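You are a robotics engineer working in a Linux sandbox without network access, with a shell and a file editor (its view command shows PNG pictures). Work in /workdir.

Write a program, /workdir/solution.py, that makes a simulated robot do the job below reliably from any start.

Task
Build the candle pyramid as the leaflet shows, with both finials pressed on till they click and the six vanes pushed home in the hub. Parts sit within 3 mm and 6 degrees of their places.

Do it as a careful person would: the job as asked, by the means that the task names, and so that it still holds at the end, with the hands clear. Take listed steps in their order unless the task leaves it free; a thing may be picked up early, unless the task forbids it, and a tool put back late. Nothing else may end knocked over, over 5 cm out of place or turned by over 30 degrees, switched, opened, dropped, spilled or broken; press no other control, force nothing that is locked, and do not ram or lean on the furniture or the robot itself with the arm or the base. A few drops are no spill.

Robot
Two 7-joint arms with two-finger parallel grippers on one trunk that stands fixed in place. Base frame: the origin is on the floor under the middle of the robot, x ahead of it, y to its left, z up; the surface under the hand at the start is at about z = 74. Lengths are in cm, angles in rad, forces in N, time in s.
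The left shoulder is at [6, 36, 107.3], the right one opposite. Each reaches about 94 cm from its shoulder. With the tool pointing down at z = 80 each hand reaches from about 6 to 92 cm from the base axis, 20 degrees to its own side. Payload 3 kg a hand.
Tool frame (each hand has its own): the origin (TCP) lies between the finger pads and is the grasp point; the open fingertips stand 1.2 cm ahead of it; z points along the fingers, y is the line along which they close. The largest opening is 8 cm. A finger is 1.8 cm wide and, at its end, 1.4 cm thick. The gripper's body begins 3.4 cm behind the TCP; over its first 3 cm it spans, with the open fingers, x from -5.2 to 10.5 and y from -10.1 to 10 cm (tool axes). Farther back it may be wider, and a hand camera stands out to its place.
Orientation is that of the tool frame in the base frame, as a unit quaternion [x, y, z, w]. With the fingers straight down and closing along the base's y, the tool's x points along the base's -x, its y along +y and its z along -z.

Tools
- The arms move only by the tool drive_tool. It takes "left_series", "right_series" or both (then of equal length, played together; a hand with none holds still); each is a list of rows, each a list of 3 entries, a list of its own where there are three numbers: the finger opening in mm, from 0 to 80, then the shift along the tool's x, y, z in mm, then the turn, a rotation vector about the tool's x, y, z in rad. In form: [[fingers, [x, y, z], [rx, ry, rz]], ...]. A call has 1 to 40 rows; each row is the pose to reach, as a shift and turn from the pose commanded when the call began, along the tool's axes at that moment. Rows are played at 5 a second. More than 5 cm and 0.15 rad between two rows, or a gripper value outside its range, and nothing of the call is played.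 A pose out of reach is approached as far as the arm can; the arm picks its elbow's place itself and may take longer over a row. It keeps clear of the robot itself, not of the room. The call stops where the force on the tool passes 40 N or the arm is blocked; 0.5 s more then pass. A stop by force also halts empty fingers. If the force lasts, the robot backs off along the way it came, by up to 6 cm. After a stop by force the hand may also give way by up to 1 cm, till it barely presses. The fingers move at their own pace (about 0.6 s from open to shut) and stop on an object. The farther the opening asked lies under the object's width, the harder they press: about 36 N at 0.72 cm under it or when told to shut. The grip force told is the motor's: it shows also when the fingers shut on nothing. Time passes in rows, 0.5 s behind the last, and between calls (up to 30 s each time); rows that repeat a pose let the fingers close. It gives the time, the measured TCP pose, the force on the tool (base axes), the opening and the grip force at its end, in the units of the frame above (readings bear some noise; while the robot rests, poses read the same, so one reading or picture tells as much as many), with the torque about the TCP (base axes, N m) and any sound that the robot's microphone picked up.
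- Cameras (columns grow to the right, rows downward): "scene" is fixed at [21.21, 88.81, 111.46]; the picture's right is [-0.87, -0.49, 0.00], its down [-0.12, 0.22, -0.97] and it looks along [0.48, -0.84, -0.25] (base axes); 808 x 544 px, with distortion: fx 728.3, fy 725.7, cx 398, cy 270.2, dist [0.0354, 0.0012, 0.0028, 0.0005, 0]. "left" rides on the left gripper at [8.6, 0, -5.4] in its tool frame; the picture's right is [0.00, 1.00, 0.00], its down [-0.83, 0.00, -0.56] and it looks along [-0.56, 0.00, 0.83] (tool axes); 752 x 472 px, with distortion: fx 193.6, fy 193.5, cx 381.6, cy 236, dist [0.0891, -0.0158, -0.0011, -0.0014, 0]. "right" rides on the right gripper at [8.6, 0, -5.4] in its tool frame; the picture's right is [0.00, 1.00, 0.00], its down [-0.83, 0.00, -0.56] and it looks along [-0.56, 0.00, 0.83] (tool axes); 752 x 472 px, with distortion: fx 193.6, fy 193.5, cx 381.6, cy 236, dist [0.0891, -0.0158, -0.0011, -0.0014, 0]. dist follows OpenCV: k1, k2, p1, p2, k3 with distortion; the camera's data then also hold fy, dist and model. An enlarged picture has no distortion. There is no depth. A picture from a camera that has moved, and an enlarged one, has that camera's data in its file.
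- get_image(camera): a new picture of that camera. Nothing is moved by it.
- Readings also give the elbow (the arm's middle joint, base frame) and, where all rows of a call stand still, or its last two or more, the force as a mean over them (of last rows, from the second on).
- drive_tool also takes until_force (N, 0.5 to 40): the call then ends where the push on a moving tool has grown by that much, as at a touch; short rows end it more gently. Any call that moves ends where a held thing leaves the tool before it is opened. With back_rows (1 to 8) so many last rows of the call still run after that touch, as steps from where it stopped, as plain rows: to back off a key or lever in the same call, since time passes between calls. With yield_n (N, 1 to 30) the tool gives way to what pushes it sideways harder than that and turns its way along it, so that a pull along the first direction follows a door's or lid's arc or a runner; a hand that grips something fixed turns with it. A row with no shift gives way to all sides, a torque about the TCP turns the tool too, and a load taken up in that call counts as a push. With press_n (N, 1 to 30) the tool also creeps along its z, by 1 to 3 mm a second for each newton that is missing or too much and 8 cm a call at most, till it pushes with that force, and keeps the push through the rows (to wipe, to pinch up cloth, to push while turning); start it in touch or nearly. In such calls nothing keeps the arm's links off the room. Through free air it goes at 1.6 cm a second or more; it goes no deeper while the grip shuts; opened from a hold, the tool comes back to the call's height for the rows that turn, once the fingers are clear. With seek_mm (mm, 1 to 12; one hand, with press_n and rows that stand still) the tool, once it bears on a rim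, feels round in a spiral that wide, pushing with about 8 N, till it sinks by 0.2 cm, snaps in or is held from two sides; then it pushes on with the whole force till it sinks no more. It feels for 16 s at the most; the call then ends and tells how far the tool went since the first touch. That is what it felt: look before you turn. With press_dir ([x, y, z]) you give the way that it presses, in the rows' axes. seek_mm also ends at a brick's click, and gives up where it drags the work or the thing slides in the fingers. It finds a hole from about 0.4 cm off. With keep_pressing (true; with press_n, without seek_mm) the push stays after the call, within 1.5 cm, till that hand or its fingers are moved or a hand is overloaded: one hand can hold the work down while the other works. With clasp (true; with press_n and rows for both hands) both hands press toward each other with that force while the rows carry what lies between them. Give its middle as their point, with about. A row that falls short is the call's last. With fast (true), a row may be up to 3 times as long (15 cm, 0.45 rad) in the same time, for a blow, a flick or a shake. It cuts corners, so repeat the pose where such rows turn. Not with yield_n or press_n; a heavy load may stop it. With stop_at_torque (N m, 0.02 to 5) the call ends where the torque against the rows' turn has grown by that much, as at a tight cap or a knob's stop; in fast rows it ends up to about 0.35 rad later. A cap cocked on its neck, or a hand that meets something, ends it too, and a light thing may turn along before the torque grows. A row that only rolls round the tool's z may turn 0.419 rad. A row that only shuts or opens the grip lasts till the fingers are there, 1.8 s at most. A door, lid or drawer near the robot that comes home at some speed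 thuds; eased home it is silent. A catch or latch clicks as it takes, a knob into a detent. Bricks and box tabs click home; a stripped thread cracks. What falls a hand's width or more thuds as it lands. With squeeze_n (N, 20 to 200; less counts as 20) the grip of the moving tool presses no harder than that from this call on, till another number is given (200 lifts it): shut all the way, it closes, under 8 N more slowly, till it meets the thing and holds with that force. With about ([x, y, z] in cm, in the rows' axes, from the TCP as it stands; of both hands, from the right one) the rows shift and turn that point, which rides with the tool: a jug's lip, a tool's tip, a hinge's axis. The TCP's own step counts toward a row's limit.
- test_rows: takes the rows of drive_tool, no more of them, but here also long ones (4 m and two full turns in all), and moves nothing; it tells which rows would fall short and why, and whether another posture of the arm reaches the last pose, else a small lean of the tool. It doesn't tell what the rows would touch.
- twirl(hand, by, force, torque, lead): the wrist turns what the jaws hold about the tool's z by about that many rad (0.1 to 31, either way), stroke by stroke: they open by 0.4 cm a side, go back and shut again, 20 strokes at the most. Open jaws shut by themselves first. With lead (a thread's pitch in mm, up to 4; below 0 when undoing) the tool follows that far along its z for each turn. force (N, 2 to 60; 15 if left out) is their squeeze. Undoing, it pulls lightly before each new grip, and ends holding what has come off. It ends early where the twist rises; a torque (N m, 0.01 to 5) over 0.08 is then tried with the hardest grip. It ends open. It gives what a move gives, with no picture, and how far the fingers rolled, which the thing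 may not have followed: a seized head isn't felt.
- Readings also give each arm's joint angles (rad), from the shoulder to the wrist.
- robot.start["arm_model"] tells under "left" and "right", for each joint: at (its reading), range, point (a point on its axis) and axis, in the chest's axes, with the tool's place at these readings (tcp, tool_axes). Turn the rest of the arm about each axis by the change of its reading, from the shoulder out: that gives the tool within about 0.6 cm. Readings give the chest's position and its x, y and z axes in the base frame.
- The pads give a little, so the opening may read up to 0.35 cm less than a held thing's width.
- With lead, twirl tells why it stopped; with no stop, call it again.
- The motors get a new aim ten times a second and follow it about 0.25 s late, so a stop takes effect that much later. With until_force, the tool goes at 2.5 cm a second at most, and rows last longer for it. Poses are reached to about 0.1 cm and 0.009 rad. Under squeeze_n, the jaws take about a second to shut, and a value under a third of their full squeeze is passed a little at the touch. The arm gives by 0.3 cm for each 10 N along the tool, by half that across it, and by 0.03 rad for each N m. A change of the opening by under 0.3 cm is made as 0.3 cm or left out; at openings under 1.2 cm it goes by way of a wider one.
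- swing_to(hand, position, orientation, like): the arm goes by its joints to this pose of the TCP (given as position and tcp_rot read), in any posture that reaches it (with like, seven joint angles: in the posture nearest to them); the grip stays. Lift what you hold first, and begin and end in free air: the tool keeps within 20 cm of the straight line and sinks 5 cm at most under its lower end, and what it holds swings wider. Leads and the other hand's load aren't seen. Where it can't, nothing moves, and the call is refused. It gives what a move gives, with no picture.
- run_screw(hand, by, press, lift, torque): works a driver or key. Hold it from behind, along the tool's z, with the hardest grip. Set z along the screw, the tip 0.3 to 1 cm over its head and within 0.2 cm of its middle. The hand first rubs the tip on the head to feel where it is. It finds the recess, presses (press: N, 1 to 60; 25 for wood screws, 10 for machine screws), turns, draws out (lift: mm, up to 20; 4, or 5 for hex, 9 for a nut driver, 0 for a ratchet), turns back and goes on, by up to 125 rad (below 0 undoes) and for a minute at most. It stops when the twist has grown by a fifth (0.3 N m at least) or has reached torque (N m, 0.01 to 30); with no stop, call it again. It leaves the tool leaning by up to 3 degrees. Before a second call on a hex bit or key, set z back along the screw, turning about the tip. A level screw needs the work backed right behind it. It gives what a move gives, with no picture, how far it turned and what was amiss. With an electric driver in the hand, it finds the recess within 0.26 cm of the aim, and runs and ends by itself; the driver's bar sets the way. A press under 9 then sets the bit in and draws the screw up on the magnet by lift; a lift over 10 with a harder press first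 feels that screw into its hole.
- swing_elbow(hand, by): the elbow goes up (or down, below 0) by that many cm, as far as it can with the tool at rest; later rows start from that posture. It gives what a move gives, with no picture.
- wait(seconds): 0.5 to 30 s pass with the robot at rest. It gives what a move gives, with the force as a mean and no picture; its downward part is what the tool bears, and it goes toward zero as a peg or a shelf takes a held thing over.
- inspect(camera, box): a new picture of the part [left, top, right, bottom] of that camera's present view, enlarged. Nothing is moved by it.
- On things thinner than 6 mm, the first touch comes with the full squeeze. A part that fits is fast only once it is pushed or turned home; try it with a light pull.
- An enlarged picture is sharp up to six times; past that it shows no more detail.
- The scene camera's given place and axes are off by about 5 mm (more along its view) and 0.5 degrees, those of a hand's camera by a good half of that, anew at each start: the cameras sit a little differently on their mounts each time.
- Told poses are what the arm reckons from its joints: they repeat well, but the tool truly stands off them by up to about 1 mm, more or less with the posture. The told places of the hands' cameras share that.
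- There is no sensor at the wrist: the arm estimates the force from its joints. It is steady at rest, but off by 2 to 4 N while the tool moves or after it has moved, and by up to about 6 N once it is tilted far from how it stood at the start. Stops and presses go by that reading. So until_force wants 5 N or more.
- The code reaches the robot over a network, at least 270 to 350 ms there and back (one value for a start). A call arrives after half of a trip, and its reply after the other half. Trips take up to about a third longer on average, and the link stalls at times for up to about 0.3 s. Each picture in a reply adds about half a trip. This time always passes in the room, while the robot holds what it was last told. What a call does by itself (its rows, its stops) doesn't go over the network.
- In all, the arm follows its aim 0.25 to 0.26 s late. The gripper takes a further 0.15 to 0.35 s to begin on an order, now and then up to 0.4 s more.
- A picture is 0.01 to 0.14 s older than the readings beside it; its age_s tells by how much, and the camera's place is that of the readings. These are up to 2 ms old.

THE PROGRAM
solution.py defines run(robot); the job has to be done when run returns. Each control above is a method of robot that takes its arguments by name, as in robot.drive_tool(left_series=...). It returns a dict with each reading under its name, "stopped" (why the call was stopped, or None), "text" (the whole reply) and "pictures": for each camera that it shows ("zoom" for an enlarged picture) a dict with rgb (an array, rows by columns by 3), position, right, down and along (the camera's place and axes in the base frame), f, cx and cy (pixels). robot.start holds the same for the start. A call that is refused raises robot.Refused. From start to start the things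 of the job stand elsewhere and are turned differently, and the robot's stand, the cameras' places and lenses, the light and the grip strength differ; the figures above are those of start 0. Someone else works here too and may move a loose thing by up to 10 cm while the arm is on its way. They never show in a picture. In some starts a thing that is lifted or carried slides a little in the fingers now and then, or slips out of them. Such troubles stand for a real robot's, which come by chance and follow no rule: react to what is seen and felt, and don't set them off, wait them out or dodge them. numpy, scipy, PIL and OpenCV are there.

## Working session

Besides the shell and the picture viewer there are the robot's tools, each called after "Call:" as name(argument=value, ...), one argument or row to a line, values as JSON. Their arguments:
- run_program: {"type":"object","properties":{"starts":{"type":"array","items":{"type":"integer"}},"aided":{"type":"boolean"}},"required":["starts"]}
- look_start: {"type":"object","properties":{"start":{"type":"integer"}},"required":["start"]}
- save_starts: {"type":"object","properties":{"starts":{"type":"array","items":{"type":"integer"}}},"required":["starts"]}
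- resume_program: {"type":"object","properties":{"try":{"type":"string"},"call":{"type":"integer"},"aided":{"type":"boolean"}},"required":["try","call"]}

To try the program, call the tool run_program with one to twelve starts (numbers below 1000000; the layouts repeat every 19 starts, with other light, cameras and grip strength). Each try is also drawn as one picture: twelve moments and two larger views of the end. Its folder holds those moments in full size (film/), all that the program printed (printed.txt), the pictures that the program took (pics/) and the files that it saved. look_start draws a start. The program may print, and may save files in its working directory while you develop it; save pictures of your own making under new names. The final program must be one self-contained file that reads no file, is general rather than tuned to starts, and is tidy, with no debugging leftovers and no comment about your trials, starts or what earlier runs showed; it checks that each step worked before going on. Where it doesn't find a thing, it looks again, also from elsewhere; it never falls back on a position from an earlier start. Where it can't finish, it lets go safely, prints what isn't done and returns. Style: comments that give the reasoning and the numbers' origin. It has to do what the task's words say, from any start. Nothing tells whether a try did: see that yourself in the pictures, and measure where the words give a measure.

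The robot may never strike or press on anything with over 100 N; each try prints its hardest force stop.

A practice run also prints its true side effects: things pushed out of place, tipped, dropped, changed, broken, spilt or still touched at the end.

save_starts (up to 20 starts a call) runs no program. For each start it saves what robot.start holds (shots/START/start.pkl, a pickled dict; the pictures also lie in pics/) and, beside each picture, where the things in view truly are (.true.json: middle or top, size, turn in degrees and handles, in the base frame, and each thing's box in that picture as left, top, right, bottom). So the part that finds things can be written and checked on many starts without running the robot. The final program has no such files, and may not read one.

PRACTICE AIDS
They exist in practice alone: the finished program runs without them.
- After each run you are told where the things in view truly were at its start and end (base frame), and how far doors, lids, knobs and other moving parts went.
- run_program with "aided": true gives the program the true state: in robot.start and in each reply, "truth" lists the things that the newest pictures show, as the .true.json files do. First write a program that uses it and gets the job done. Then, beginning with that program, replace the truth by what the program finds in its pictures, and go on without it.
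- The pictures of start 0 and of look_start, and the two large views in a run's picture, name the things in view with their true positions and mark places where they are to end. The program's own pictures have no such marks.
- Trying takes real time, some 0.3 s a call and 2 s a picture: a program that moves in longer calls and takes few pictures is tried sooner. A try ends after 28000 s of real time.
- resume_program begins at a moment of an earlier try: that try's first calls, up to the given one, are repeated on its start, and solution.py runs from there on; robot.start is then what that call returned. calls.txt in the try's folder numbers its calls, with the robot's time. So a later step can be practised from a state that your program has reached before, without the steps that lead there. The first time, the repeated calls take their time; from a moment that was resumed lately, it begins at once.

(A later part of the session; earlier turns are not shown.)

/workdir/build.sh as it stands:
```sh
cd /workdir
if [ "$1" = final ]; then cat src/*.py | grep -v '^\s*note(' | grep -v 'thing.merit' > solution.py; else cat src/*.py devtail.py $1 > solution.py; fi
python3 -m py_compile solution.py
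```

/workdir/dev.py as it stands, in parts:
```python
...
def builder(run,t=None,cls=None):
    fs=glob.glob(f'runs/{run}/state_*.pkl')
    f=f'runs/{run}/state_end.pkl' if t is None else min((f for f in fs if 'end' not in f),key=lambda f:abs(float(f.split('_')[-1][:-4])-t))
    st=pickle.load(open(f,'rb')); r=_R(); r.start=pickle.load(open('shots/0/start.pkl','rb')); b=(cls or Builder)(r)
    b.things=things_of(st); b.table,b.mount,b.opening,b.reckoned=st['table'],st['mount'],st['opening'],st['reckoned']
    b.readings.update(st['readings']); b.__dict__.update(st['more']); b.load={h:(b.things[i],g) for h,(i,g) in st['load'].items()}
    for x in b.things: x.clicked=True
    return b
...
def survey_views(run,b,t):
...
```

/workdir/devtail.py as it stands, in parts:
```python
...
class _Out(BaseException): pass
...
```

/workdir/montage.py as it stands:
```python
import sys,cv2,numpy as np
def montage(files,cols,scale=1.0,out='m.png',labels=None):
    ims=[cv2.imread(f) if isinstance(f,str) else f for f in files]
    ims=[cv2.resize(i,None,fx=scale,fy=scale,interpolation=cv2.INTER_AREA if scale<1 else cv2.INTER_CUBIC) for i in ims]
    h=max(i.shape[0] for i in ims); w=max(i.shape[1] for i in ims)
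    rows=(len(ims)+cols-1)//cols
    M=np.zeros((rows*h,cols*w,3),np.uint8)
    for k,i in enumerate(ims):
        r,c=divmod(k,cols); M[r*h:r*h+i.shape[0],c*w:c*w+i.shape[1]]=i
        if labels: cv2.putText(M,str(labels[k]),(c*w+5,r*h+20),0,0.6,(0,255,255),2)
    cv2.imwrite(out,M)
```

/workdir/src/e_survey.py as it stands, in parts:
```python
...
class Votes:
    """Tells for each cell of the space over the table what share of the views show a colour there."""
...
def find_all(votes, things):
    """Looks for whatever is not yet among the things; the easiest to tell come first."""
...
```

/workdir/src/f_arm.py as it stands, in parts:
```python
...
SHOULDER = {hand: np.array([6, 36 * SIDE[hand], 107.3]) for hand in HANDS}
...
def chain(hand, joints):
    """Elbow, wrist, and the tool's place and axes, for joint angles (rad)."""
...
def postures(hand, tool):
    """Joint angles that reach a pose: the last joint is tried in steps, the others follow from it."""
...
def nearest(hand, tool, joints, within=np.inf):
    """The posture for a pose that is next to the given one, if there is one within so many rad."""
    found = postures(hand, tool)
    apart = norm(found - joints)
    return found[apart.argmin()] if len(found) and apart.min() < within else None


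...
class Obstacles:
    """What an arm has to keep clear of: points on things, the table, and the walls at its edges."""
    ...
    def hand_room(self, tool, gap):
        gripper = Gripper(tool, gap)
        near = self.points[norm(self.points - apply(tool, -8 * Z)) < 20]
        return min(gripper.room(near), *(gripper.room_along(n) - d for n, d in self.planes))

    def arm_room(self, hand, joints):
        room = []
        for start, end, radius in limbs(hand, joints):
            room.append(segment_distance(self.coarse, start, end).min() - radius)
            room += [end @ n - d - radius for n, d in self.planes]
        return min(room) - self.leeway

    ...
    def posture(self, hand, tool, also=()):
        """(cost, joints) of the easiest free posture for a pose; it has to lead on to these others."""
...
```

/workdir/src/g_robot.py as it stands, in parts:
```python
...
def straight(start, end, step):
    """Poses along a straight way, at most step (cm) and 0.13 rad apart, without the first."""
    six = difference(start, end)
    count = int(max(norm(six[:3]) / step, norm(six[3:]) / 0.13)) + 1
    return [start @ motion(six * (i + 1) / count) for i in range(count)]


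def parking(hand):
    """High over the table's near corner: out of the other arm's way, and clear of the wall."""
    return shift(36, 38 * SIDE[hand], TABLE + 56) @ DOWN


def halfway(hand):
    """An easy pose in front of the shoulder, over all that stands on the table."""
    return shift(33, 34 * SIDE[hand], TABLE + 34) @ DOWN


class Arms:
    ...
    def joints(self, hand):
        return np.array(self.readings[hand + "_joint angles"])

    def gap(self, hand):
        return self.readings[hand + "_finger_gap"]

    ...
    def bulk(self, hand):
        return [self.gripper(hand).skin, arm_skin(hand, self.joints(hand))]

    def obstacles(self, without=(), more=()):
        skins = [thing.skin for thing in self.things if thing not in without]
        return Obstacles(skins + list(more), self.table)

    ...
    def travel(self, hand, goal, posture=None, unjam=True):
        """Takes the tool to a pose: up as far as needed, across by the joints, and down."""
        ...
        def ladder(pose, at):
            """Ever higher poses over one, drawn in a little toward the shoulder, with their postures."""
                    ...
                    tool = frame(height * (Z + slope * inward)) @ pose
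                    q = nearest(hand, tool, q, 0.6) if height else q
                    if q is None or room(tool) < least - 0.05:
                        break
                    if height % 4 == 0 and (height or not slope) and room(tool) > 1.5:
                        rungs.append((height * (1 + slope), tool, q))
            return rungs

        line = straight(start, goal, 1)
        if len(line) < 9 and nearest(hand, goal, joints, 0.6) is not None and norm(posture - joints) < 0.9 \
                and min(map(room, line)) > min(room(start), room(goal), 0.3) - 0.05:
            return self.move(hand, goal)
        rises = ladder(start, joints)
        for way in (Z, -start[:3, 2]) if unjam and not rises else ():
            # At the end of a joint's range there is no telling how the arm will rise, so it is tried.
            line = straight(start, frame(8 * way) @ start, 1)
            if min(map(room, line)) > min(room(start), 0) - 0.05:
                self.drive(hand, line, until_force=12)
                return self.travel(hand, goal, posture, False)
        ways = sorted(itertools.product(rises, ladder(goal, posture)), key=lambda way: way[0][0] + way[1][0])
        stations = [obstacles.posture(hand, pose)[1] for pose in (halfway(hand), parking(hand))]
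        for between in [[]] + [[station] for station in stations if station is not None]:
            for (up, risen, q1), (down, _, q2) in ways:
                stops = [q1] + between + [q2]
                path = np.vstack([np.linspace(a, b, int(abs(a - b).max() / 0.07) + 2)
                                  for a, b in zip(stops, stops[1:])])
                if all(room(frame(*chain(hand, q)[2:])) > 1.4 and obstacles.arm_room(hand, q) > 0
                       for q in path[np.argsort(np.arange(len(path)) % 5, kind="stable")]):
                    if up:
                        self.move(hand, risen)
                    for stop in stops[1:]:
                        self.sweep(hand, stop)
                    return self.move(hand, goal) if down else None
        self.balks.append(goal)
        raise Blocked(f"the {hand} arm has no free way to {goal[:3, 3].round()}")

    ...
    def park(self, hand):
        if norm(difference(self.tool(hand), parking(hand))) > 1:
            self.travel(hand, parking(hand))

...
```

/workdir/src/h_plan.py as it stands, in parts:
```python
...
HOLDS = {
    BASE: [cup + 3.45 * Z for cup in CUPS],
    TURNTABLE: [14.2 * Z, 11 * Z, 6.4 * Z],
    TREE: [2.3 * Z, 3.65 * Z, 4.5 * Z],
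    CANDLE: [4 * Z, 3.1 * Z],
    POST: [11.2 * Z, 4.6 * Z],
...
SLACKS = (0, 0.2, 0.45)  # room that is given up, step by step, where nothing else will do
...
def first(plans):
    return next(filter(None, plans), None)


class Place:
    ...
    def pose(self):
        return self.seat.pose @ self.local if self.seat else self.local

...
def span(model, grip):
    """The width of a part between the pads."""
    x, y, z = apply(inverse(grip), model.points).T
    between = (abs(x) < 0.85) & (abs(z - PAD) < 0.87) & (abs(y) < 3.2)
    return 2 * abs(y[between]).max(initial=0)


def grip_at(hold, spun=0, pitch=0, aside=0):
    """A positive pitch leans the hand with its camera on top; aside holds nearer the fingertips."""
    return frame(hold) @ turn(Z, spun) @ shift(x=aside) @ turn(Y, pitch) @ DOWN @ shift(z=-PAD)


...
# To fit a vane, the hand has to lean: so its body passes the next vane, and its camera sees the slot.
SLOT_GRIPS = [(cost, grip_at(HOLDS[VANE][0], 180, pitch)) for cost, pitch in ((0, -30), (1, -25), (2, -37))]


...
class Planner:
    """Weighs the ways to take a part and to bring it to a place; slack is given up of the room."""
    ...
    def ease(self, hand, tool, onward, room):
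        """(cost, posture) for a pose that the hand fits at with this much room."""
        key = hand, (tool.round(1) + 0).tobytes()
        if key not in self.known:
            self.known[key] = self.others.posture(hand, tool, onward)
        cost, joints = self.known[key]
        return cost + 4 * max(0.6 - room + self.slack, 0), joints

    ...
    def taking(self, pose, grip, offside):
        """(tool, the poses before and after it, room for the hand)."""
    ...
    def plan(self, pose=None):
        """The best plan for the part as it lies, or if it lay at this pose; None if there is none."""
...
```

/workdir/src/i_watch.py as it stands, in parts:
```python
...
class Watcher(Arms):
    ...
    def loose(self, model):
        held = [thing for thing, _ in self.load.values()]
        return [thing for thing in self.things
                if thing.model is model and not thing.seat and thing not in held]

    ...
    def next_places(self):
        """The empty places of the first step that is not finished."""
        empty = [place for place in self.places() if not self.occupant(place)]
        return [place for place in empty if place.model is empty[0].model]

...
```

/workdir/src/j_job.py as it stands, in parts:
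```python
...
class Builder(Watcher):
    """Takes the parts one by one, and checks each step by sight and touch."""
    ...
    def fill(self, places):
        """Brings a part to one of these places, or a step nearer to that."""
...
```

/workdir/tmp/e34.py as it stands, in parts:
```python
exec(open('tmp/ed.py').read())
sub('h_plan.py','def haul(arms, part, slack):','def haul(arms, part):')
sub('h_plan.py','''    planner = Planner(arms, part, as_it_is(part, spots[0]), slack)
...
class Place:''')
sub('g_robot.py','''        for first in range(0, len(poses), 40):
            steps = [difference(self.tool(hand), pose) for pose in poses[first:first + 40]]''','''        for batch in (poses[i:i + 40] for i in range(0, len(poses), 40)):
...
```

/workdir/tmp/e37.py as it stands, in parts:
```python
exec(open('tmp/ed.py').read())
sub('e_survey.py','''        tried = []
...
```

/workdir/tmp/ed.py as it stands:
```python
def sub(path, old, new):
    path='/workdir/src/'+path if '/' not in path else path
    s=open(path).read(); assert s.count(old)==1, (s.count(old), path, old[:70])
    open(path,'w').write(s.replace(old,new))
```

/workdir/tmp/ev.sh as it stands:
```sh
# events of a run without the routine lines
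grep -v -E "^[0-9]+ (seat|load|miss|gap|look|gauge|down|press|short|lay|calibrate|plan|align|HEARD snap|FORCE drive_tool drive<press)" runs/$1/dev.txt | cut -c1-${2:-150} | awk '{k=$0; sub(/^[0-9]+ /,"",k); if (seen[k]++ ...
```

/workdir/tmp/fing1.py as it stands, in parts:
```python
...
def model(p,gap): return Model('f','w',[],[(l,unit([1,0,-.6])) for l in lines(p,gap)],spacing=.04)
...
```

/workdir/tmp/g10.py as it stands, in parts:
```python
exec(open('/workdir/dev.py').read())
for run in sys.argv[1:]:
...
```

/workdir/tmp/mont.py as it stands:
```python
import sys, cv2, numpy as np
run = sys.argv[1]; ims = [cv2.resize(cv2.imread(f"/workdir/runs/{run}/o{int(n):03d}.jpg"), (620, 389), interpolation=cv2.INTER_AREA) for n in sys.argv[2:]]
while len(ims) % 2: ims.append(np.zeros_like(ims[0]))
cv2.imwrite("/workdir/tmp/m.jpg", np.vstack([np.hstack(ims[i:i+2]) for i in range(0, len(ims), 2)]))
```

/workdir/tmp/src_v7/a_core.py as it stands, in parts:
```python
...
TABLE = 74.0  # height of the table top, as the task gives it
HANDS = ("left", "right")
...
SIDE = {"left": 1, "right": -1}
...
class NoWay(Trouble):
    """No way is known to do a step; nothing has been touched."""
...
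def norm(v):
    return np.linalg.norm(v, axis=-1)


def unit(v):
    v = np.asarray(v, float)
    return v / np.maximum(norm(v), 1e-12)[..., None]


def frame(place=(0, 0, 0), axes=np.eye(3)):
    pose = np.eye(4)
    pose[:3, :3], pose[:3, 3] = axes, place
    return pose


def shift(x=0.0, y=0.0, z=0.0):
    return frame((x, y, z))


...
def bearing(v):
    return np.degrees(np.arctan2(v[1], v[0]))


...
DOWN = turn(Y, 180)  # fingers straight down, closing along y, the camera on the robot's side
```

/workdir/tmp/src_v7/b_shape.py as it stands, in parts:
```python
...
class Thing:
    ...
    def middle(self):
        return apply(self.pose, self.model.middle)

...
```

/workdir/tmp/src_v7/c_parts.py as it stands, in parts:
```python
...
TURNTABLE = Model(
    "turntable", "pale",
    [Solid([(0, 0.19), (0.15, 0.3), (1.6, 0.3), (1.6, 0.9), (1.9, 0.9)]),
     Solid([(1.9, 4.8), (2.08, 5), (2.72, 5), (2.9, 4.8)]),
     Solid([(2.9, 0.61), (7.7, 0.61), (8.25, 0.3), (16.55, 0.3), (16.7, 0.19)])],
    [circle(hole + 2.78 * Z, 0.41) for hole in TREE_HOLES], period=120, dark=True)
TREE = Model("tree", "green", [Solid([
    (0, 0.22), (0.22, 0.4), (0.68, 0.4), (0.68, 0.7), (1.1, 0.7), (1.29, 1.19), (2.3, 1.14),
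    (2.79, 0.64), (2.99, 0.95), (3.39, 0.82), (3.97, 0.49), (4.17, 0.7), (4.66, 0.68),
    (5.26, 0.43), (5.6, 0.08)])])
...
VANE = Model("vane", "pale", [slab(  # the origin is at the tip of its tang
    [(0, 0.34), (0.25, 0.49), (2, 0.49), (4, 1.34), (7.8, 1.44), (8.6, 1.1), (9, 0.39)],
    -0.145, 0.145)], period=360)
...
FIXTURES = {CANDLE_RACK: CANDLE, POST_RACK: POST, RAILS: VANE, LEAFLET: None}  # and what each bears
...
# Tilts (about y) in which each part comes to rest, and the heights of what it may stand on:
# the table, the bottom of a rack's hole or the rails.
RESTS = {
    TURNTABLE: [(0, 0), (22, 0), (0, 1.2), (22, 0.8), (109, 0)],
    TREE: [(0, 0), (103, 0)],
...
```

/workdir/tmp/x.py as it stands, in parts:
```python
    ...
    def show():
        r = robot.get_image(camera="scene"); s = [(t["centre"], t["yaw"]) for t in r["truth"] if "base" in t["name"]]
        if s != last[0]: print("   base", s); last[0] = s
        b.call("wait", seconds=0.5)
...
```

View /workdir/runs/033_start46/film.png

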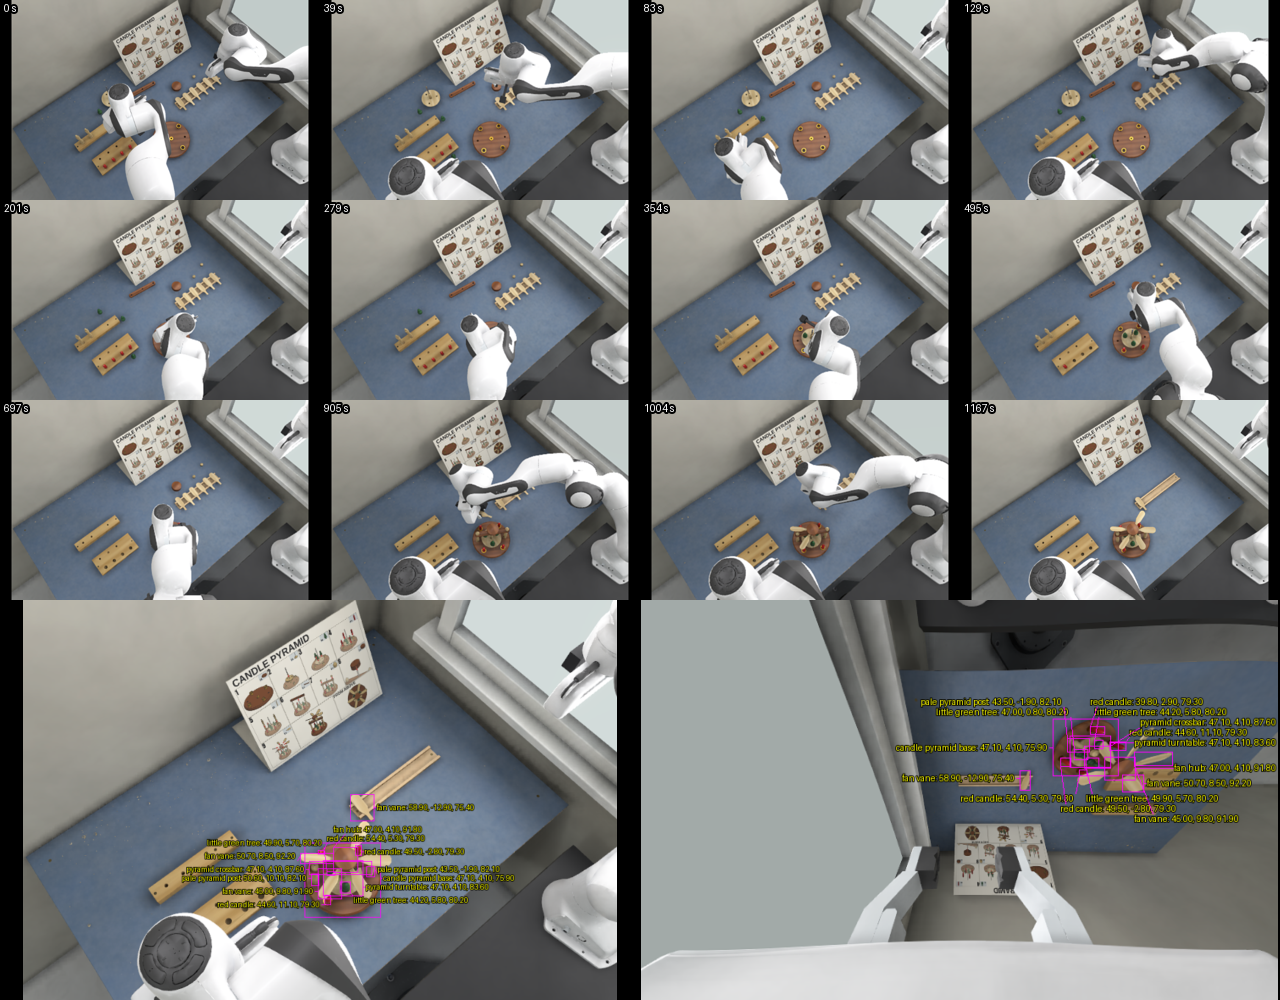

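```bash
cd /workdir; export OMP_NUM_THREADS=1; cat > tmp/h1.py <<'E'
exec(open('/workdir/dev.py').read())
for t in (884,1109):
    b=builder('033_start46',t,Sim); b.balks=[]
    v=min(b.loose(VANE),key=lambda p:abs(p.middle[1]+13)); pl=b.next_places()
    print(t,v.pose[:3,3],v.pose[:3,0],[(r.model.name,r.middle.round(1),bearing(r.pose[:3,0]).round()) for r in b.things if r.model in FIXTURES])
    for slack in SLACKS:
        P=Planner(b,v,pl[0],slack)
        for c,g in SLOT_GRIPS:
            tool,onw,room=P.taking(v.pose,g,0)
            w=span(VANE,g)
            per=[(round(min(Obstacles([o.skin],b.table).hand_room(tool@shift(z=-z),w+.7) for z in (0,1.5,3,5)),2),o.model.name) for o in b.things if o is not v]
            print(slack,round(room,2),sorted(per)[:3],P.ease('right',tool,onw,room)[0])
b=builder('033_start46',1109,Sim); b.balks=[]
print(b.joints('right'),b.tool('right')[:3,3],b.gap('right'))
try: b.fill(b.next_places())
except NoWay as e: print(e)
goal=b.balks[-1]; ob=b.obstacles([],b.bulk('left')); q=ob.posture('right',goal)[1]; print(q, goal[:3,:3])
inward=unit((SHOULDER['right']-goal[:3,3])*(1,1,0))
for slope in (0,.4,1):
    print(slope,[ (round(ob.hand_room(frame(h*(Z+slope*inward))@goal,b.gap('right')),1), nearest('right',frame(h*(Z+slope*inward))@goal,q) is not None) for h in range(0,27,2)])
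E
python3 tmp/h1.py 2>&1 | sed 's/np.float64//g' | cut -c1-260
```

```text
884 [ 54.179 -12.612  75.345] [ 0.998 -0.066  0.   ] [('leaflet', array([ 97.4, -21.5,  87.3]), (-0.0)), ('candle rack', array([59. , 30.5, 75. ]), (-180.0)), ('post rack', array([73.5, 32. , 75.4]), (0.0)), ('vane rails', array([ 59. , -26.3,  74.6]), (0.0))]
0 -0.1 [((-0.1), 'vane rails'), ((0.23), 'vane'), ((0.4), 'base')] 5.161414173874839
0 -0.1 [((-0.1), 'vane rails'), ((0.23), 'vane'), ((0.43), 'base')] 4.978742980681703
0 -0.92 [((-0.92), 'base'), ((-0.92), 'candle'), ((-0.92), 'candle')] 8.77973725274892
0.2 0.1 [((-0.1), 'vane rails'), ((0.23), 'vane'), ((0.4), 'base')] 5.161414173874839
0.2 0.1 [((-0.1), 'vane rails'), ((0.23), 'vane'), ((0.43), 'base')] 4.978742980681703
0.2 -0.72 [((-0.92), 'base'), ((-0.92), 'candle'), ((-0.92), 'candle')] 8.779737252748918
0.45 0.35 [((-0.1), 'vane rails'), ((0.23), 'vane'), ((0.4), 'base')] 5.161414173874839
0.45 0.35 [((-0.1), 'vane rails'), ((0.23), 'vane'), ((0.43), 'base')] 4.978742980681703
0.45 -0.47 [((-0.92), 'base'), ((-0.92), 'candle'), ((-0.92), 'candle')] 8.779737252748918
1109 [ 54.179 -12.612  75.345] [ 0.998 -0.066  0.   ] [('leaflet', array([ 97.4, -21.5,  87.3]), (-0.0)), ('candle rack', array([59. , 30.5, 75. ]), (-180.0)), ('post rack', array([73.5, 32. , 75.4]), (0.0)), ('vane rails', array([ 59. , -26.3,  74.6]), (0.0))
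0 -0.1 [((-0.1), 'vane rails'), ((0.4), 'base'), ((0.4), 'candle')] 5.161414173874839
0 -0.1 [((-0.1), 'vane rails'), ((0.43), 'base'), ((0.43), 'candle')] 4.978742980681703
0 -0.92 [((-0.92), 'base'), ((-0.92), 'candle'), ((-0.92), 'candle')] 8.77973725274892
0.2 0.1 [((-0.1), 'vane rails'), ((0.4), 'base'), ((0.4), 'candle')] 5.161414173874839
0.2 0.1 [((-0.1), 'vane rails'), ((0.43), 'base'), ((0.43), 'candle')] 4.978742980681703
0.2 -0.72 [((-0.92), 'base'), ((-0.92), 'candle'), ((-0.92), 'candle')] 8.779737252748918
0.45 0.35 [((-0.1), 'vane rails'), ((0.4), 'base'), ((0.4), 'candle')] 5.161414173874839
0.45 0.35 [((-0.1), 'vane rails'), ((0.43), 'base'), ((0.43), 'candle')] 4.978742980681703
0.45 -0.47 [((-0.92), 'base'), ((-0.92), 'candle'), ((-0.92), 'candle')] 8.779737252748918
[-0.915  0.337  1.477  2.641 -0.089 -0.086 -1.566] [47.743 -4.245 96.163] 3.53
plan vane right 14.2 [ 53.6 -33.   75.4]
the right arm has no free way to [ 58. -13.  81.]
[ 0.397  0.467 -0.017  2.254 -0.524  0.212  0.951] [[-0.964  0.066  0.258]
 [ 0.064  0.998 -0.017]
 [-0.259  0.    -0.966]]
0 [((0.8), True), ((1.3), True), ((1.8), True), ((2.3), True), ((3.0), True), ((4.2), True), ((5.0), True), ((5.0), True), ((5.0), True), ((5.0), True), ((5.0), True), ((5.0), True), ((5.0), True), ((5.0), True)]
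0.4 [((0.8), True), ((0.6), True), ((0.4), True), ((0.3), True), ((0.9), True), ((1.4), True), ((2.6), True), ((4.5), True), ((5.0), True), ((5.0), True), ((5.0), True), ((5.0), True), ((5.0), True), ((5.0), True)]
1 [((0.8), True), ((-0.4), True), ((-1.4), True), ((-0.6), True), ((0.0), True), ((2.4), True), ((4.9), True), ((5.0), True), ((5.0), True), ((5.0), True), ((5.0), True), ((5.0), True), ((5.0), True), ((5.0), True)]
```

```bash
cd /workdir; export OMP_NUM_THREADS=1; cat > tmp/h2.py <<'E'
exec(open('/workdir/dev.py').read())
b=builder('033_start46',1109,Sim); b.balks=[]
h='right'; ob=b.obstacles([],b.bulk('left')); start=b.tool(h); q0=b.joints(h); print(start[:3,:3])
for gap in (3.53,):
  inward=unit((SHOULDER[h]-start[:3,3])*(1,1,0))
  for slope in (0,.4,1):
    q=q0; out=[]
    for z in range(0,27,2):
        t=frame(z*(Z+slope*inward))@start; q=nearest(h,t,q,.6) if z else q
        if q is None: out.append('noq'); break
        out.append((round(ob.hand_room(t,gap),1),round(ob.arm_room(h,q),1)))
    print(slope,out)
print([(round(Obstacles([o.skin],b.table).hand_room(start,3.53),2),o.model.name,o.middle.round(1)) for o in b.things if Obstacles([o.skin],b.table).hand_room(start,3.53)<2])
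print(b.tool('left')[:3,3],b.joints('left'))
try: b.park(h)
except NoWay as e: print(e)
E
python3 tmp/h2.py 2>&1 | sed 's/np.float64//g; s/[()]//g' | cut -c1-260; sed -n 405,428p runs/033_start46/dev.txt | cut -c1-150
```

```text
[[ 0.568 -0.77   0.292]
 [-0.768 -0.368  0.524]
 [-0.296 -0.522 -0.8  ]]
0 [2.5, 1.1, 4.0, 0.1, 5.0, -1.0, 5.0, -2.0, 5.0, -3.0, 5.0, -3.9, 5.0, -4.7, 5.0, -5.6, 5.0, -6.4, 5.0, -7.1, 5.0, -7.4, 5.0, -7.6, 5.0, -7.8, 5.0, -7.8]
0.4 [2.5, 1.1, 3.8, -0.5, 5.0, -2.0, 5.0, -3.6, 5.0, -5.3, 5.0, -7.1, 5.0, -8.6, 5.0, -10.1, 5.0, -11.5, 5.0, -12.9, 5.0, -13.7, 5.0, -14.4, 5.0, -14.9, 5.0, -15.4]
1 [2.5, 1.1, 3.6, -1.1, 5.0, -3.4, 5.0, -6.1, 5.0, -8.8, 5.0, -11.4, 5.0, -13.9, 5.0, -16.3, 5.0, -18.0, 5.0, -19.3, 5.0, -20.3, 5.0, -21.0, 5.0, -21.4, 5.0, -23.0]
[]
[ 35.99  37.99 130.  ] [-0.054 -0.742 -0.005  2.147 -0.005  1.733 -0.061]
  sweep right [ 36. -38. 154.] [ 0.01 -0.16 -0.05  0.84 -0.01  2.45 -0.06] off 23.0 top 154.0
  move right [ 36. -38. 130.] [ 0.   -0.74 -0.04  2.14 -0.03  1.74 -0.03]
1073 seat #238 hub 0.89 [-0.15 -0.17 -0.02] [ 0.6 -0.5  0.5]
1073 gauge #239 vane 0.91 [0.19 0.06 0.08] [-0.3  2.8 -3.8]
1073 plan vane [ 58.1 -38.   75.3] 6.1 cpu208 right [ 5.7  -0.    0.66] pitch -30  
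1082 look #240 vane 0.99 [-0.02  0.01  0.01] [ 0.   0.1 -0.1]
1089 gap 2.74 2.80 27.20
1090 load #241 vane 0.98 [-0.06  0.   -0.04] [ 0.1 -0.2 -0.2]
1096 seat #242 hub 0.90 [-0.04 -0.03  0.04] [ 0.   0.1 -0.1]
1096 load #243 vane 0.98 [-0.    0.    0.01] [ 0.1 -0.1 -0. ]
1096 miss [-1.65 -0.04 -0.11] [ 0.2 -0.2 -0.2]
1098 seat #244 hub 0.89 [-0.   -0.01 -0.01] [0.  0.  0.2]
1098 load #245 vane 0.98 [ 0. -0. -0.] [-0.  0.  0.]
1098 miss [ 0.    0.07 -0.08] [-0.2 -0.2  0.2]
1100 seat #246 hub 0.89 [ 0.04 -0.03  0.02] [-0.  -0.  -0.3]
1100 load #247 vane 0.97 [-0.01  0.    0.  ] [ 0. -0. -0.]
1100 miss [ 0.03 -0.04  0.03] [ 0.1 -0.3 -0.3]
1102 seat #248 hub 0.89 [-0.07  0.12 -0.01] [1.5 0.3 0.1]
1102 load #249 vane 0.95 [ 0. -0. -0.] [-0.  0.  0.]
1102 short 0.96 [ 0.96 -0.02 -0.02] [-0.3 -1.7  0.8]
1105 seat #250 hub 0.91 [-0.07  0.23 -0.  ] [-0.  -0.1  0.3]
1105 load #251 vane 0.98 [ 0.  0. -0.] [ 0.  -0.3 -0. ]
1105 short -0.03 [-0.03 -0.01  0.  ] [-0.1  0.4 -0.3]
1109 seat #252 hub 0.86 [ 0.07 -0.23 -0.02] [-0.5 -0.3  0.1]
1109 gauge #253 vane 0.97 [0.06 0.05 0.05] [-0.1  2.3 -3.6]
1109 plan vane [ 58.7 -12.9  75.3] 14.2 cpu211 right [5.47 0.   1.27] pitch -15  -> [ 54. -33.]
```

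```bash
cd /workdir; export OMP_NUM_THREADS=1; cat > tmp/h3.py <<'E'
exec(open('/workdir/dev.py').read())
b=builder('033_start46',1109,Sim); b.balks=[]
h='right'; ob=b.obstacles([],b.bulk('left')); start=b.tool(h); q0=b.joints(h); print(b.table, chain(h,q0)[:2])
def rep(name,stops):
    path=np.vstack([np.linspace(a,c,int(abs(a-c).max()/.07)+2) for a,c in zip(stops,stops[1:])])
    print(name,'hand',round(min(ob.hand_room(frame(*chain(h,q)[2:]),3.5) for q in path),1),'arm',round(min(ob.arm_room(h,q) for q in path),1),'elbow y',chain(h,path)[0][:,1].min().round(1))
try: b.fill(b.next_places())
except NoWay as e: print(e)
goal=b.balks[-1]
qg=ob.posture(h,shift(z=8)@goal)[1]
for n,p in (('half',halfway(h)),('park',parking(h)),('goal',shift(z=8)@goal),('self',start),('self8',shift(z=8)@start),('self16',shift(z=16)@start)):
    q=ob.posture(h,p)[1]; print(q); rep(n,[q0,q]); rep('   on',[q,qg])
E
python3 tmp/h3.py 2>&1 | sed 's/np.float64//g; s/[()]//g' | cut -c1-260; python3 - <<'E'
import cv2,numpy as np
ims=[cv2.resize(cv2.imread(f),(750,480)) for f in ('/workdir/runs/033_start46/pics/000_scene.png','/workdir/runs/033_start52/pics/000_scene.png')]
cv2.imwrite('/workdir/tmp/m.jpg',np.hstack(ims))
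E
```

```text
[[ 24.5 -57. ]
 [103.5  64. ]] array[ 19.326, -39.851, 136.867], array[ 34.969, -18.275, 108.016]
plan vane right 14.2 [ 53.6 -33.   75.4]
the right arm has no free way to [ 58. -13.  81.]
[-0.006 -0.949  0.07   2.825  0.06   1.265  0.017]
half hand 0.3 arm 1.1 elbow y -39.9
   on hand 3.0 arm 4.1 elbow y -36.9
[-0.044 -0.741 -0.013  2.145 -0.009  1.738 -0.055]
park hand 0.5 arm 1.1 elbow y -39.9
   on hand 1.9 arm 4.4 elbow y -36.6
[ 0.414  0.271 -0.003  2.294 -0.34   0.362  0.783]
goal hand -1.6 arm 1.1 elbow y -39.9
   on hand 3.0 arm 11.3 elbow y -29.4
[-0.516  0.027  1.256  2.485  1.385  0.173 -2.713]
self hand 0.9 arm 1.1 elbow y -39.9
   on hand 0.1 arm 9.2 elbow y -31.8
[ 0.686 -0.185  0.003  2.537  0.896  0.284 -2.234]
self8 hand -0.8 arm 1.1 elbow y -39.9
   on hand 1.5 arm 6.5 elbow y -34.5
[ 0.59  -0.323  0.047  2.48   0.625  0.462 -1.971]
self16 hand -0.8 arm 1.1 elbow y -39.9
   on hand 2.6 arm 4.1 elbow y -36.9
```

View /workdir/tmp/m.jpg

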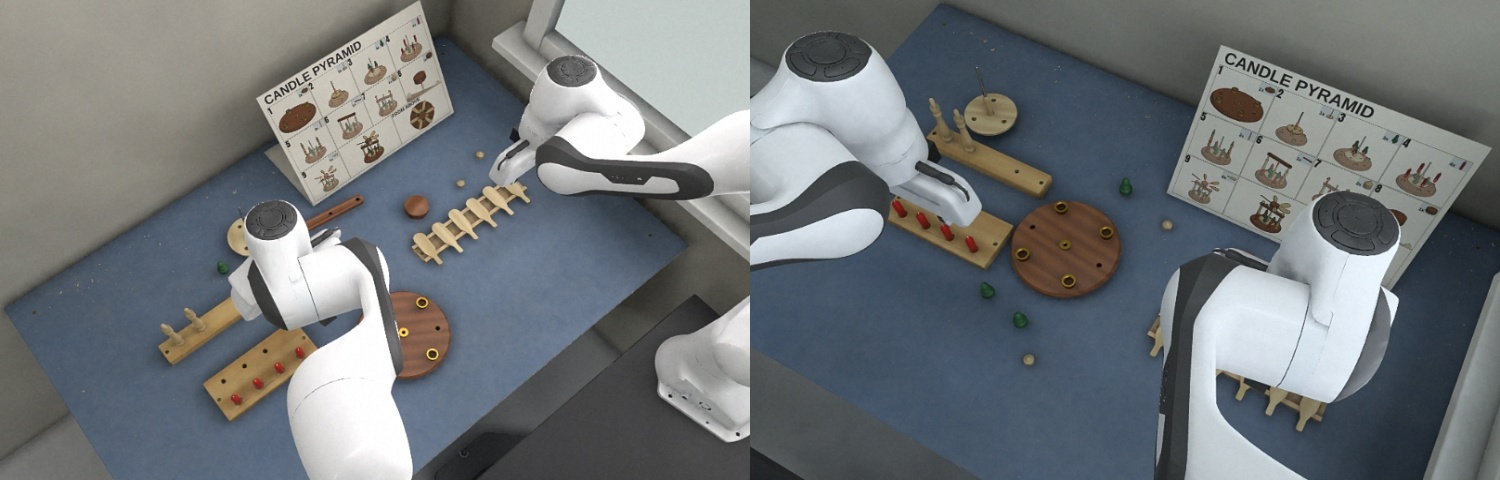

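```bash
cd /workdir; grep -h "SETBACK" runs/02[3-9]*/dev.txt runs/03*/dev.txt | sed 's/^[0-9]* SETBACK //; s/\[.*//; s/[0-9.]\+/N/g' | sort | uniq -c | sort -rn | head -20; grep -c "no free way" runs/0[23]*/dev.txt | grep -v ":0"; for r in 40 42 43 54; do echo "== $r"; bash tmp/ev.sh 033_start$r 130 | head -22; done
```

```text
     27 the right arm has no free way to 
     17 'left'
     16 no vane is to be seen
     16 no turntable is to be seen
      9 no hand can bring a tree to its place
      8 the left hand fell short: stopped in row N (left hand): the force on the tool changed by as much as was asked; the commanded pose now lies on the row's line, as far along as the tool got
      5 not all the parts have been found
      5 no hand can bring a vane to its place
      5 no hand can bring a turntable to its place
      4 no hand can bring a finial to its place
      3 the tree does not go in
      3 the right hand fell short: stopped in row N (right hand): the force on the tool changed by as much as was asked; the commanded pose now lies on the row's line, as far along as the tool got
      2 the vane does not go in
      2 the hub is not where it was
      2 the fingers shut to N cm instead of N
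      2 the candle cannot be placed as it is held
      1 the turntable is not where it was
      1 the turntable has slipped out of the fingers
      1 the tree has not stayed where it was put
      1 the left hand fell short: stopped in row N (left hand): the force on the tool passed its limit at N N (the readings are from after the stop); the commanded pose is now the measured one
runs/020_start0/dev.txt:4
runs/020_start9/dev.txt:3
runs/023_start10/dev.txt:4
runs/023_start12/dev.txt:5
runs/023_start14/dev.txt:1
runs/033_start46/dev.txt:17
== 40
124 survey []
171 creep [-0. -0.] 2.10
196 SETBACK the turntable has slipped out of the fingers
273 creep [0.02 0.  ] 2.10
849 STOP drive_tool drive<push_in<insert<bring<carry stopped in row 6 (right hand): the force on the tool changed by as much as  [
886 SETBACK the fingers shut to 0.00 cm instead of 1.75
1144 turn 2.46
1193 turn 2.19
1481 end 1628.53 296.26
== 42
110 survey []
1291 end 1445.43 236.34
== 43
130 survey []
899 STOP drive_tool drive<push_in<insert<bring<carry stopped in row 6 (right hand): the force on the tool changed by as much as  [
1012 turn -14.15
1018 turn 15.46
1343 end 1497.72 241.04
== 54
104 survey []
123 creep [-0. -0.] 2.20
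266 STOP drive_tool drive<push_in<insert<bring<carry stopped in row 6 (left hand): the force on the tool changed by as much as w [
442 STOP drive_tool drive<push_in<insert<bring<carry stopped in row 5 (left hand): the force on the tool changed by as much as w [
858 STOP drive_tool drive<push_in<insert<bring<carry stopped in row 5 (right hand): the force on the tool changed by as much as  [
1344 end 1740.44 292.90
```

```bash
cd /workdir; export OMP_NUM_THREADS=1; python3 - <<'E'
exec(open('tmp/ed.py').read())
s=open('src/g_robot.py').read()
a=s.index("        ways = sorted(itertools.product(rises"); b=s.index("        self.balks.append(goal)")
s=s[:a]+'''        ways = sorted(itertools.product(rises, ladder(goal, posture)), key=lambda way: way[0][0] + way[1][0])
        stations = [obstacles.posture(hand, pose)[1] for pose in (halfway(hand), parking(hand))]
        for last, begun, station in itertools.product(
                [None, *raised(goal, posture)], [None, *raised(start, joints)], [None, *stations]):
            for (up, risen, q1), (down, _, q2) in ways:
                stops = [tuple(q) for q in (q1, begun, station, last, q2) if q is not None]
                if all(map(free, stops, stops[1:])):
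                    if up:
                        self.move(hand, risen)
                    for stop in stops[1:]:
                        self.sweep(hand, np.array(stop))
                    return self.move(hand, goal) if down else None
'''+s[b:]
open('src/g_robot.py','w').write(s)
sub('g_robot.py','''        line = straight(start, goal, 1)
        if len(line) < 9''','''        def raised(pose, at):
            """Postures over a pose that keep the elbow clear; in a straight move it goes its own way."""
            for height in (6, 14):
                found = postures(hand, shift(z=height) @ pose)
                found = found[np.argsort(norm(found - at))][::3]
                yield next((q for q in found if norm(q - at) < 1.5 and obstacles.arm_room(hand, q) > 1), None)

        @functools.cache
        def free(a, b):
            """Whether the way by the joints between two postures is; every fifth step is tried first."""
            path = np.linspace(a, b, int(abs(np.subtract(a, b)).max() / 0.07) + 2)
            return all(room(frame(*chain(hand, q)[2:])) > 1.4 and obstacles.arm_room(hand, q) > 0
                       for q in path[np.argsort(np.arange(len(path)) % 5, kind="stable")])

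        line = straight(start, goal, 1)
        if len(line) < 9''')
sub('h_plan.py','''SLOT_GRIPS = [(cost, grip_at(HOLDS[VANE][0], 180, pitch)) for cost, pitch in ((0, -30), (1, -25), (2, -37))]
''','''# A vane that lies askew on the rails has to be held a little farther along, or the fingers meet these.
SLOT_GRIPS = [(cost + 4 * abs(along), grip_at(HOLDS[VANE][0] + along * X, 180, pitch))
              for cost, pitch in ((0, -30), (1, -25), (2, -37)) for along in (0, -0.5, 0.5)]
''')
E
python3 tmp/h3.py 2>&1 | sed -n 2,12p | cut -c1-200
cat > tmp/h4.py <<'E'
exec(open('/workdir/dev.py').read())
class Q(Sim):
    n=0
    def move(s,h,pose,*a,**k): s.n+=0
    def sweep(s,h,q,*a): s.n+=1
    def drive(s,*a,**k): raise NoWay('unjam')
import collections
C=collections.Counter(); T=0
for f in sorted(glob.glob('runs/03[3]*/state_*.pkl')+glob.glob('runs/029*/state_*.pkl')+glob.glob('runs/023_start1[024]/state_*.pkl')):
    if 'end' in f: continue
    run=f.split('/')[1]; t=float(f.split('_')[-1][:-4])
    try: b=builder(run,t,Q)
    except Exception as e: C['old']+=1; continue
    h=min(HANDS,key=lambda h:b.tool(h)[2,3])
    for g in (shift(60,SIDE[h]*20,TABLE+31)@DOWN,):
        b.n=0; t0=time.time()
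        try: b.travel(h,g); C[b.n]+=1
        except NoWay as e: C['fail']+=1; print(run,t,h,e)
        T=max(T,time.time()-t0)
print(C,T)
E
time python3 tmp/h4.py | tail -20 | cut -c1-160
```

```text
 [103.5  64. ]] (array([ 19.326, -39.851, 136.867]), array([ 34.969, -18.275, 108.016]))
plan vane right 10.0 [48.1  3.9 91.7]
  sweep right [ 47.7  -4.2 102.2] [-1.5   0.27  2.17  2.61  0.41  0.11 -1.9 ] off 0.7 top 102.0
  sweep right [ 61.9 -13.1  96.3] [ 0.22  0.59  0.13  1.48  0.13  1.56 -2.76] off 5.8 top 104.0
  move right [ 61.9 -13.1  80.3] [ 0.26  0.82  0.09  1.52  0.14  1.3  -2.81]
  move right [ 59.4 -13.   76. ] [ 0.26  0.84  0.11  1.62  0.13  1.18 -2.81]
  move right [ 59.4 -13.   78.5] [ 0.26  0.79  0.1   1.63  0.14  1.21 -2.81]
  sweep right [56.4  2.4 93.9] [ 0.26  0.45  0.28  1.87  0.61  0.94 -3.05] off 1.0 top 94.0
  move right [53.1  2.9 93.2] [ 0.3   0.39  0.28  1.98  0.66  0.89 -3.07]
  move right [54.2  0.9 96.5] [ 0.32  0.33  0.21  1.96  0.66  0.98 -3.07]
Traceback (most recent call last):
029_start34 528.0 left unjam
Counter({1: 358, 'fail': 1}) 0.3946092128753662
real	1m21.402s
user	1m19.819s
sys	0m0.767s
```

```bash
cd /workdir; export OMP_NUM_THREADS=1; python3 - <<'E'
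exec(open('tmp/ed.py').read())
sub('c_parts.py','''# the table, the bottom of a rack's hole or the rails.
''','''# the table, the bottom of a rack's hole or the rails. The turntable's foot is hidden under its
# disc, so the disc is also looked for as low as it can be and still show.
''')
sub('c_parts.py',"(22, 0.8), (109, 0)],","(22, 0.8), (109, 0), (0, -2.5)],")
E
cat > tmp/h5.py <<'E'
exec(open('/workdir/dev.py').read())
run='033_start52'
class P(Builder):
    def carry(s,plan): print('plan',plan.hand,plan.cost,(plan.part.pose@plan.grip)[:3,2:].T)
for t in (234,324,402):
    b=builder(run,t,P); vs=survey_views(run,b,t-12); print(len(vs))
    b=builder(run,t,P)
    votes=Votes(vs); find_all(votes,b.things)
    for p in b.loose(TURNTABLE): print(t,p.middle,p.pose[:3,2],p.merit,p.sure)
    try: b.fill(b.next_places())
    except Trouble as e: print(e)
E
python3 tmp/h5.py 2>&1 | tail -12| cut -c1-200; grep -n "inspect" runs/033_start52/calls.txt | sed -n 28,46p | tr '\n' ' '
```

```text
10
234 [90.728 29.351 79.85 ] [0. 0. 1.] 0.7395029679909649 True
plan left 5.498427634016725 [[ 0.499  0.035 -0.866]
 [90.579 29.341 85.96 ]]
9
324 [90.7   29.401 79.85 ] [0. 0. 1.] 0.6800505350462698 False
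plan left 5.4845462631709445 [[ 0.499  0.029 -0.866]
 [90.55  29.393 85.96 ]]
10
402 [90.764 29.327 79.85 ] [0. 0. 1.] 0.7161563674419216 True
plan left 5.477035320810903 [[ 0.5    0.014 -0.866]
 [90.614 29.323 85.96 ]]
72:72 153.8 s inspect 75:75 161.5 s inspect 83:83 176.2 s inspect 85:85 180.7 s inspect 87:87 185.0 s inspect 89:89 188.5 s inspect 91:91 192.3 s inspect 95:95 200.6 s inspect 97:97 204.4 s inspect 99:99 208.8 s inspect 101:101 212.2 s inspect 103:103 216.0 s inspect 105:105 226.2 s inspect 107:107 231.5 s inspect 109:109 234.7 s inspect 113:113 264.1 s inspect 116:116 270.1 s inspect 118:118 274.2 s inspect 120:120 277.8 s inspect 
```

```bash
cd /workdir; python3 mkres.py 033_start52 234.7; cat > tmp/stop.py <<'E'
_s1=Builder.step
def _step2(self):
    if any(t.model is TREE and t.seat for t in self.things) or self.readings['time']>560: raise _Out('enough')
    return _s1(self)
Builder.step=_step2
E
cat tmp/res.py tmp/stop.py > tmp/x2.py; bash build.sh tmp/x2.py
```

```text
runs/033_start52/state_234.2.pkl ['108', '234.2', 's', 'swing_to']
```

Call:
resume_program(
  try="033_start52",
  call=109,
)

```text
start 52: the program ran to its end; ended at 566 s after 131 calls; force stops 0; side effects: none; picture: runs/034_start52/film.png
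truly, at the start (base frame, cm): candle pyramid base middle [69.4, 9.4, 75.9], turned -94.0 degrees; pyramid turntable middle [87.6, 36.7, 82.3], turned 113.0 degrees; little green tree middle [53.8, 8.7, 76.8], turned 98.0 degrees; little green tree middle [85.1, 6.1, 76.8], turned 92.0 degrees; little green tree middle [55.7, 16.4, 76.8], turned 155.0 degrees; red candle middle [61.4, 38.0, 77.7], turned -90.0 degrees; red candle middle [61.4, 33.0, 77.7], turned -90.0 degrees; red candle middle [61.4, 28.0, 77.7], turned -90.0 degrees; red candle middle [61.4, 23.0, 77.7], turned -90.0 degrees; pale pyramid post middle [78.5, 35.0, 82.5], turned -90.0 degrees; pale pyramid post middle [78.5, 40.0, 82.5], turned -90.0 degrees; pyramid crossbar middle [78.7, -41.8, 74.7], turned 0.0 degrees; fan hub middle [80.8, -18.9, 75.2], turned -97.0 degrees; fan vane middle [63.3, -13.0, 75.4], turned 0.0 degrees; fan vane middle [63.3, -18.0, 75.4], turned 0.0 degrees; fan vane middle [63.3, -23.0, 75.4], turned 0.0 degrees
truly, at the end (base frame, cm): candle pyramid base middle [43.2, -11.3, 75.9], turned -120.0 degrees; pyramid turntable middle [44.2, 24.4, 82.3], turned -16.0 degrees; little green tree middle [53.8, 8.7, 76.8], turned 98.0 degrees; little green tree middle [85.1, 6.1, 76.8], turned 92.0 degrees; little green tree middle [55.7, 16.4, 76.8], turned 155.0 degrees; red candle middle [61.4, 38.0, 77.7], turned -90.0 degrees; red candle middle [61.4, 33.0, 77.7], turned -90.0 degrees; red candle middle [61.4, 28.0, 77.7], turned -90.0 degrees; red candle middle [61.4, 23.0, 77.7], turned -90.0 degrees; pale pyramid post middle [78.5, 35.0, 82.5], turned -90.0 degrees; pale pyramid post middle [78.5, 40.0, 82.5], turned -90.0 degrees; pyramid crossbar middle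 [78.7, -41.8, 74.7], turned 0.0 degrees; fan hub middle [80.8, -18.9, 75.2], turned -97.0 degrees; fan vane middle [63.3, -13.0, 75.4], turned 0.0 degrees; fan vane middle [63.3, -18.0, 75.4], turned 0.0 degrees; fan vane middle [63.3, -23.0, 75.4], turned 0.0 degrees
Setback: not all the parts have been found
Setback: the turntable is not as it was in the fingers
Setback: the turntable is not as it was in the fingers
Setback: the turntable has not stayed where it was put
Traceback (most recent call last):
  File "solution.py", line 2519, in run
    try: _run(robot)
         ~~~~^^^^^^^
  File "solution.py", line 2449, in run
    done = builder.build()
  File "solution.py", line 2426, in build
    if self.step():
       ~~~~~~~~~^^
  File "solution.py", line 2540, in _step2
    if any(t.model is TREE and t.seat for t in self.things) or self.readings['time']>560: raise _Out('enough')
                                                                                          ^^^^^^^^^^^^^^^^^^^^
<run_path>._Out: enough
```

```bash
cd /workdir; cut -c1-200 runs/034_start52/dev.txt; python3 tmp/mont.py 034_start52 3 4 5 6 7 8 9 10 11
```

```text
235 SETBACK not all the parts have been found
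298 seat #1 base 0.98 [-0.01  0.03  0.03] [ 0.  0. -0.]
298 gauge #2 turntable 0.05 [-0.01 -0.05 -0.04] [-0.5  0.3 -0.9]
322 look #3 turntable 0.69 [-0.06  0.11 -0.23] [0.2 0.  0.8]
322 survey []
322 plan turntable [90.7 29.4 79.6] 5.5 cpu24 left [-0.14  0.05 14.46] pitch 30  
338 look #4 turntable 0.85 [-0.07  0.   -0.13] [0.  0.2 0.5]
345 gap 0.55 0.60 32.00
346 load #5 turntable 0.16 [ 0.08  0.   -0.07] [-0.2  0.1 -0.2]
376 seat #6 base 0.72 [-0.16 -0.11 -0.1 ] [-0.  -0.  -0.2]
376 load #7 turntable 0.30 [-0.52  0.05 -0.7 ] [  0.1 -31.1  -0.7]
390 SETBACK the turntable is not as it was in the fingers
416 survey []
432 seat #8 base 0.71 [-0.02  0.03 -0.02] [-0. -0. -0.]
432 load #9 turntable 0.21 [ 0.13 -0.   -0.06] [ 0.   0.4 -0. ]
446 SETBACK the turntable is not as it was in the fingers
475 survey []
487 load #10 turntable 0.23 [-0.77  0.03 -0.85] [ -0.7 -30.7   0.2]
502 lay None [ 0. -0. -0.] [ 3. -1.  1.]
505 look #11 turntable 0.09 [ 0.07 -0.97 -0.02] [-0.1 -0.8  0.5]
505 SETBACK the turntable has not stayed where it was put
565 seat #12 base 0.97 [0.19 0.06 0.09] [0.  0.  0.2]
565 gauge #13 turntable 0.05 [ 0.   -0.08 -0.07] [-0.5 -0.1 -0.8]
565 survey []
565 end 953.47 92.43
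```

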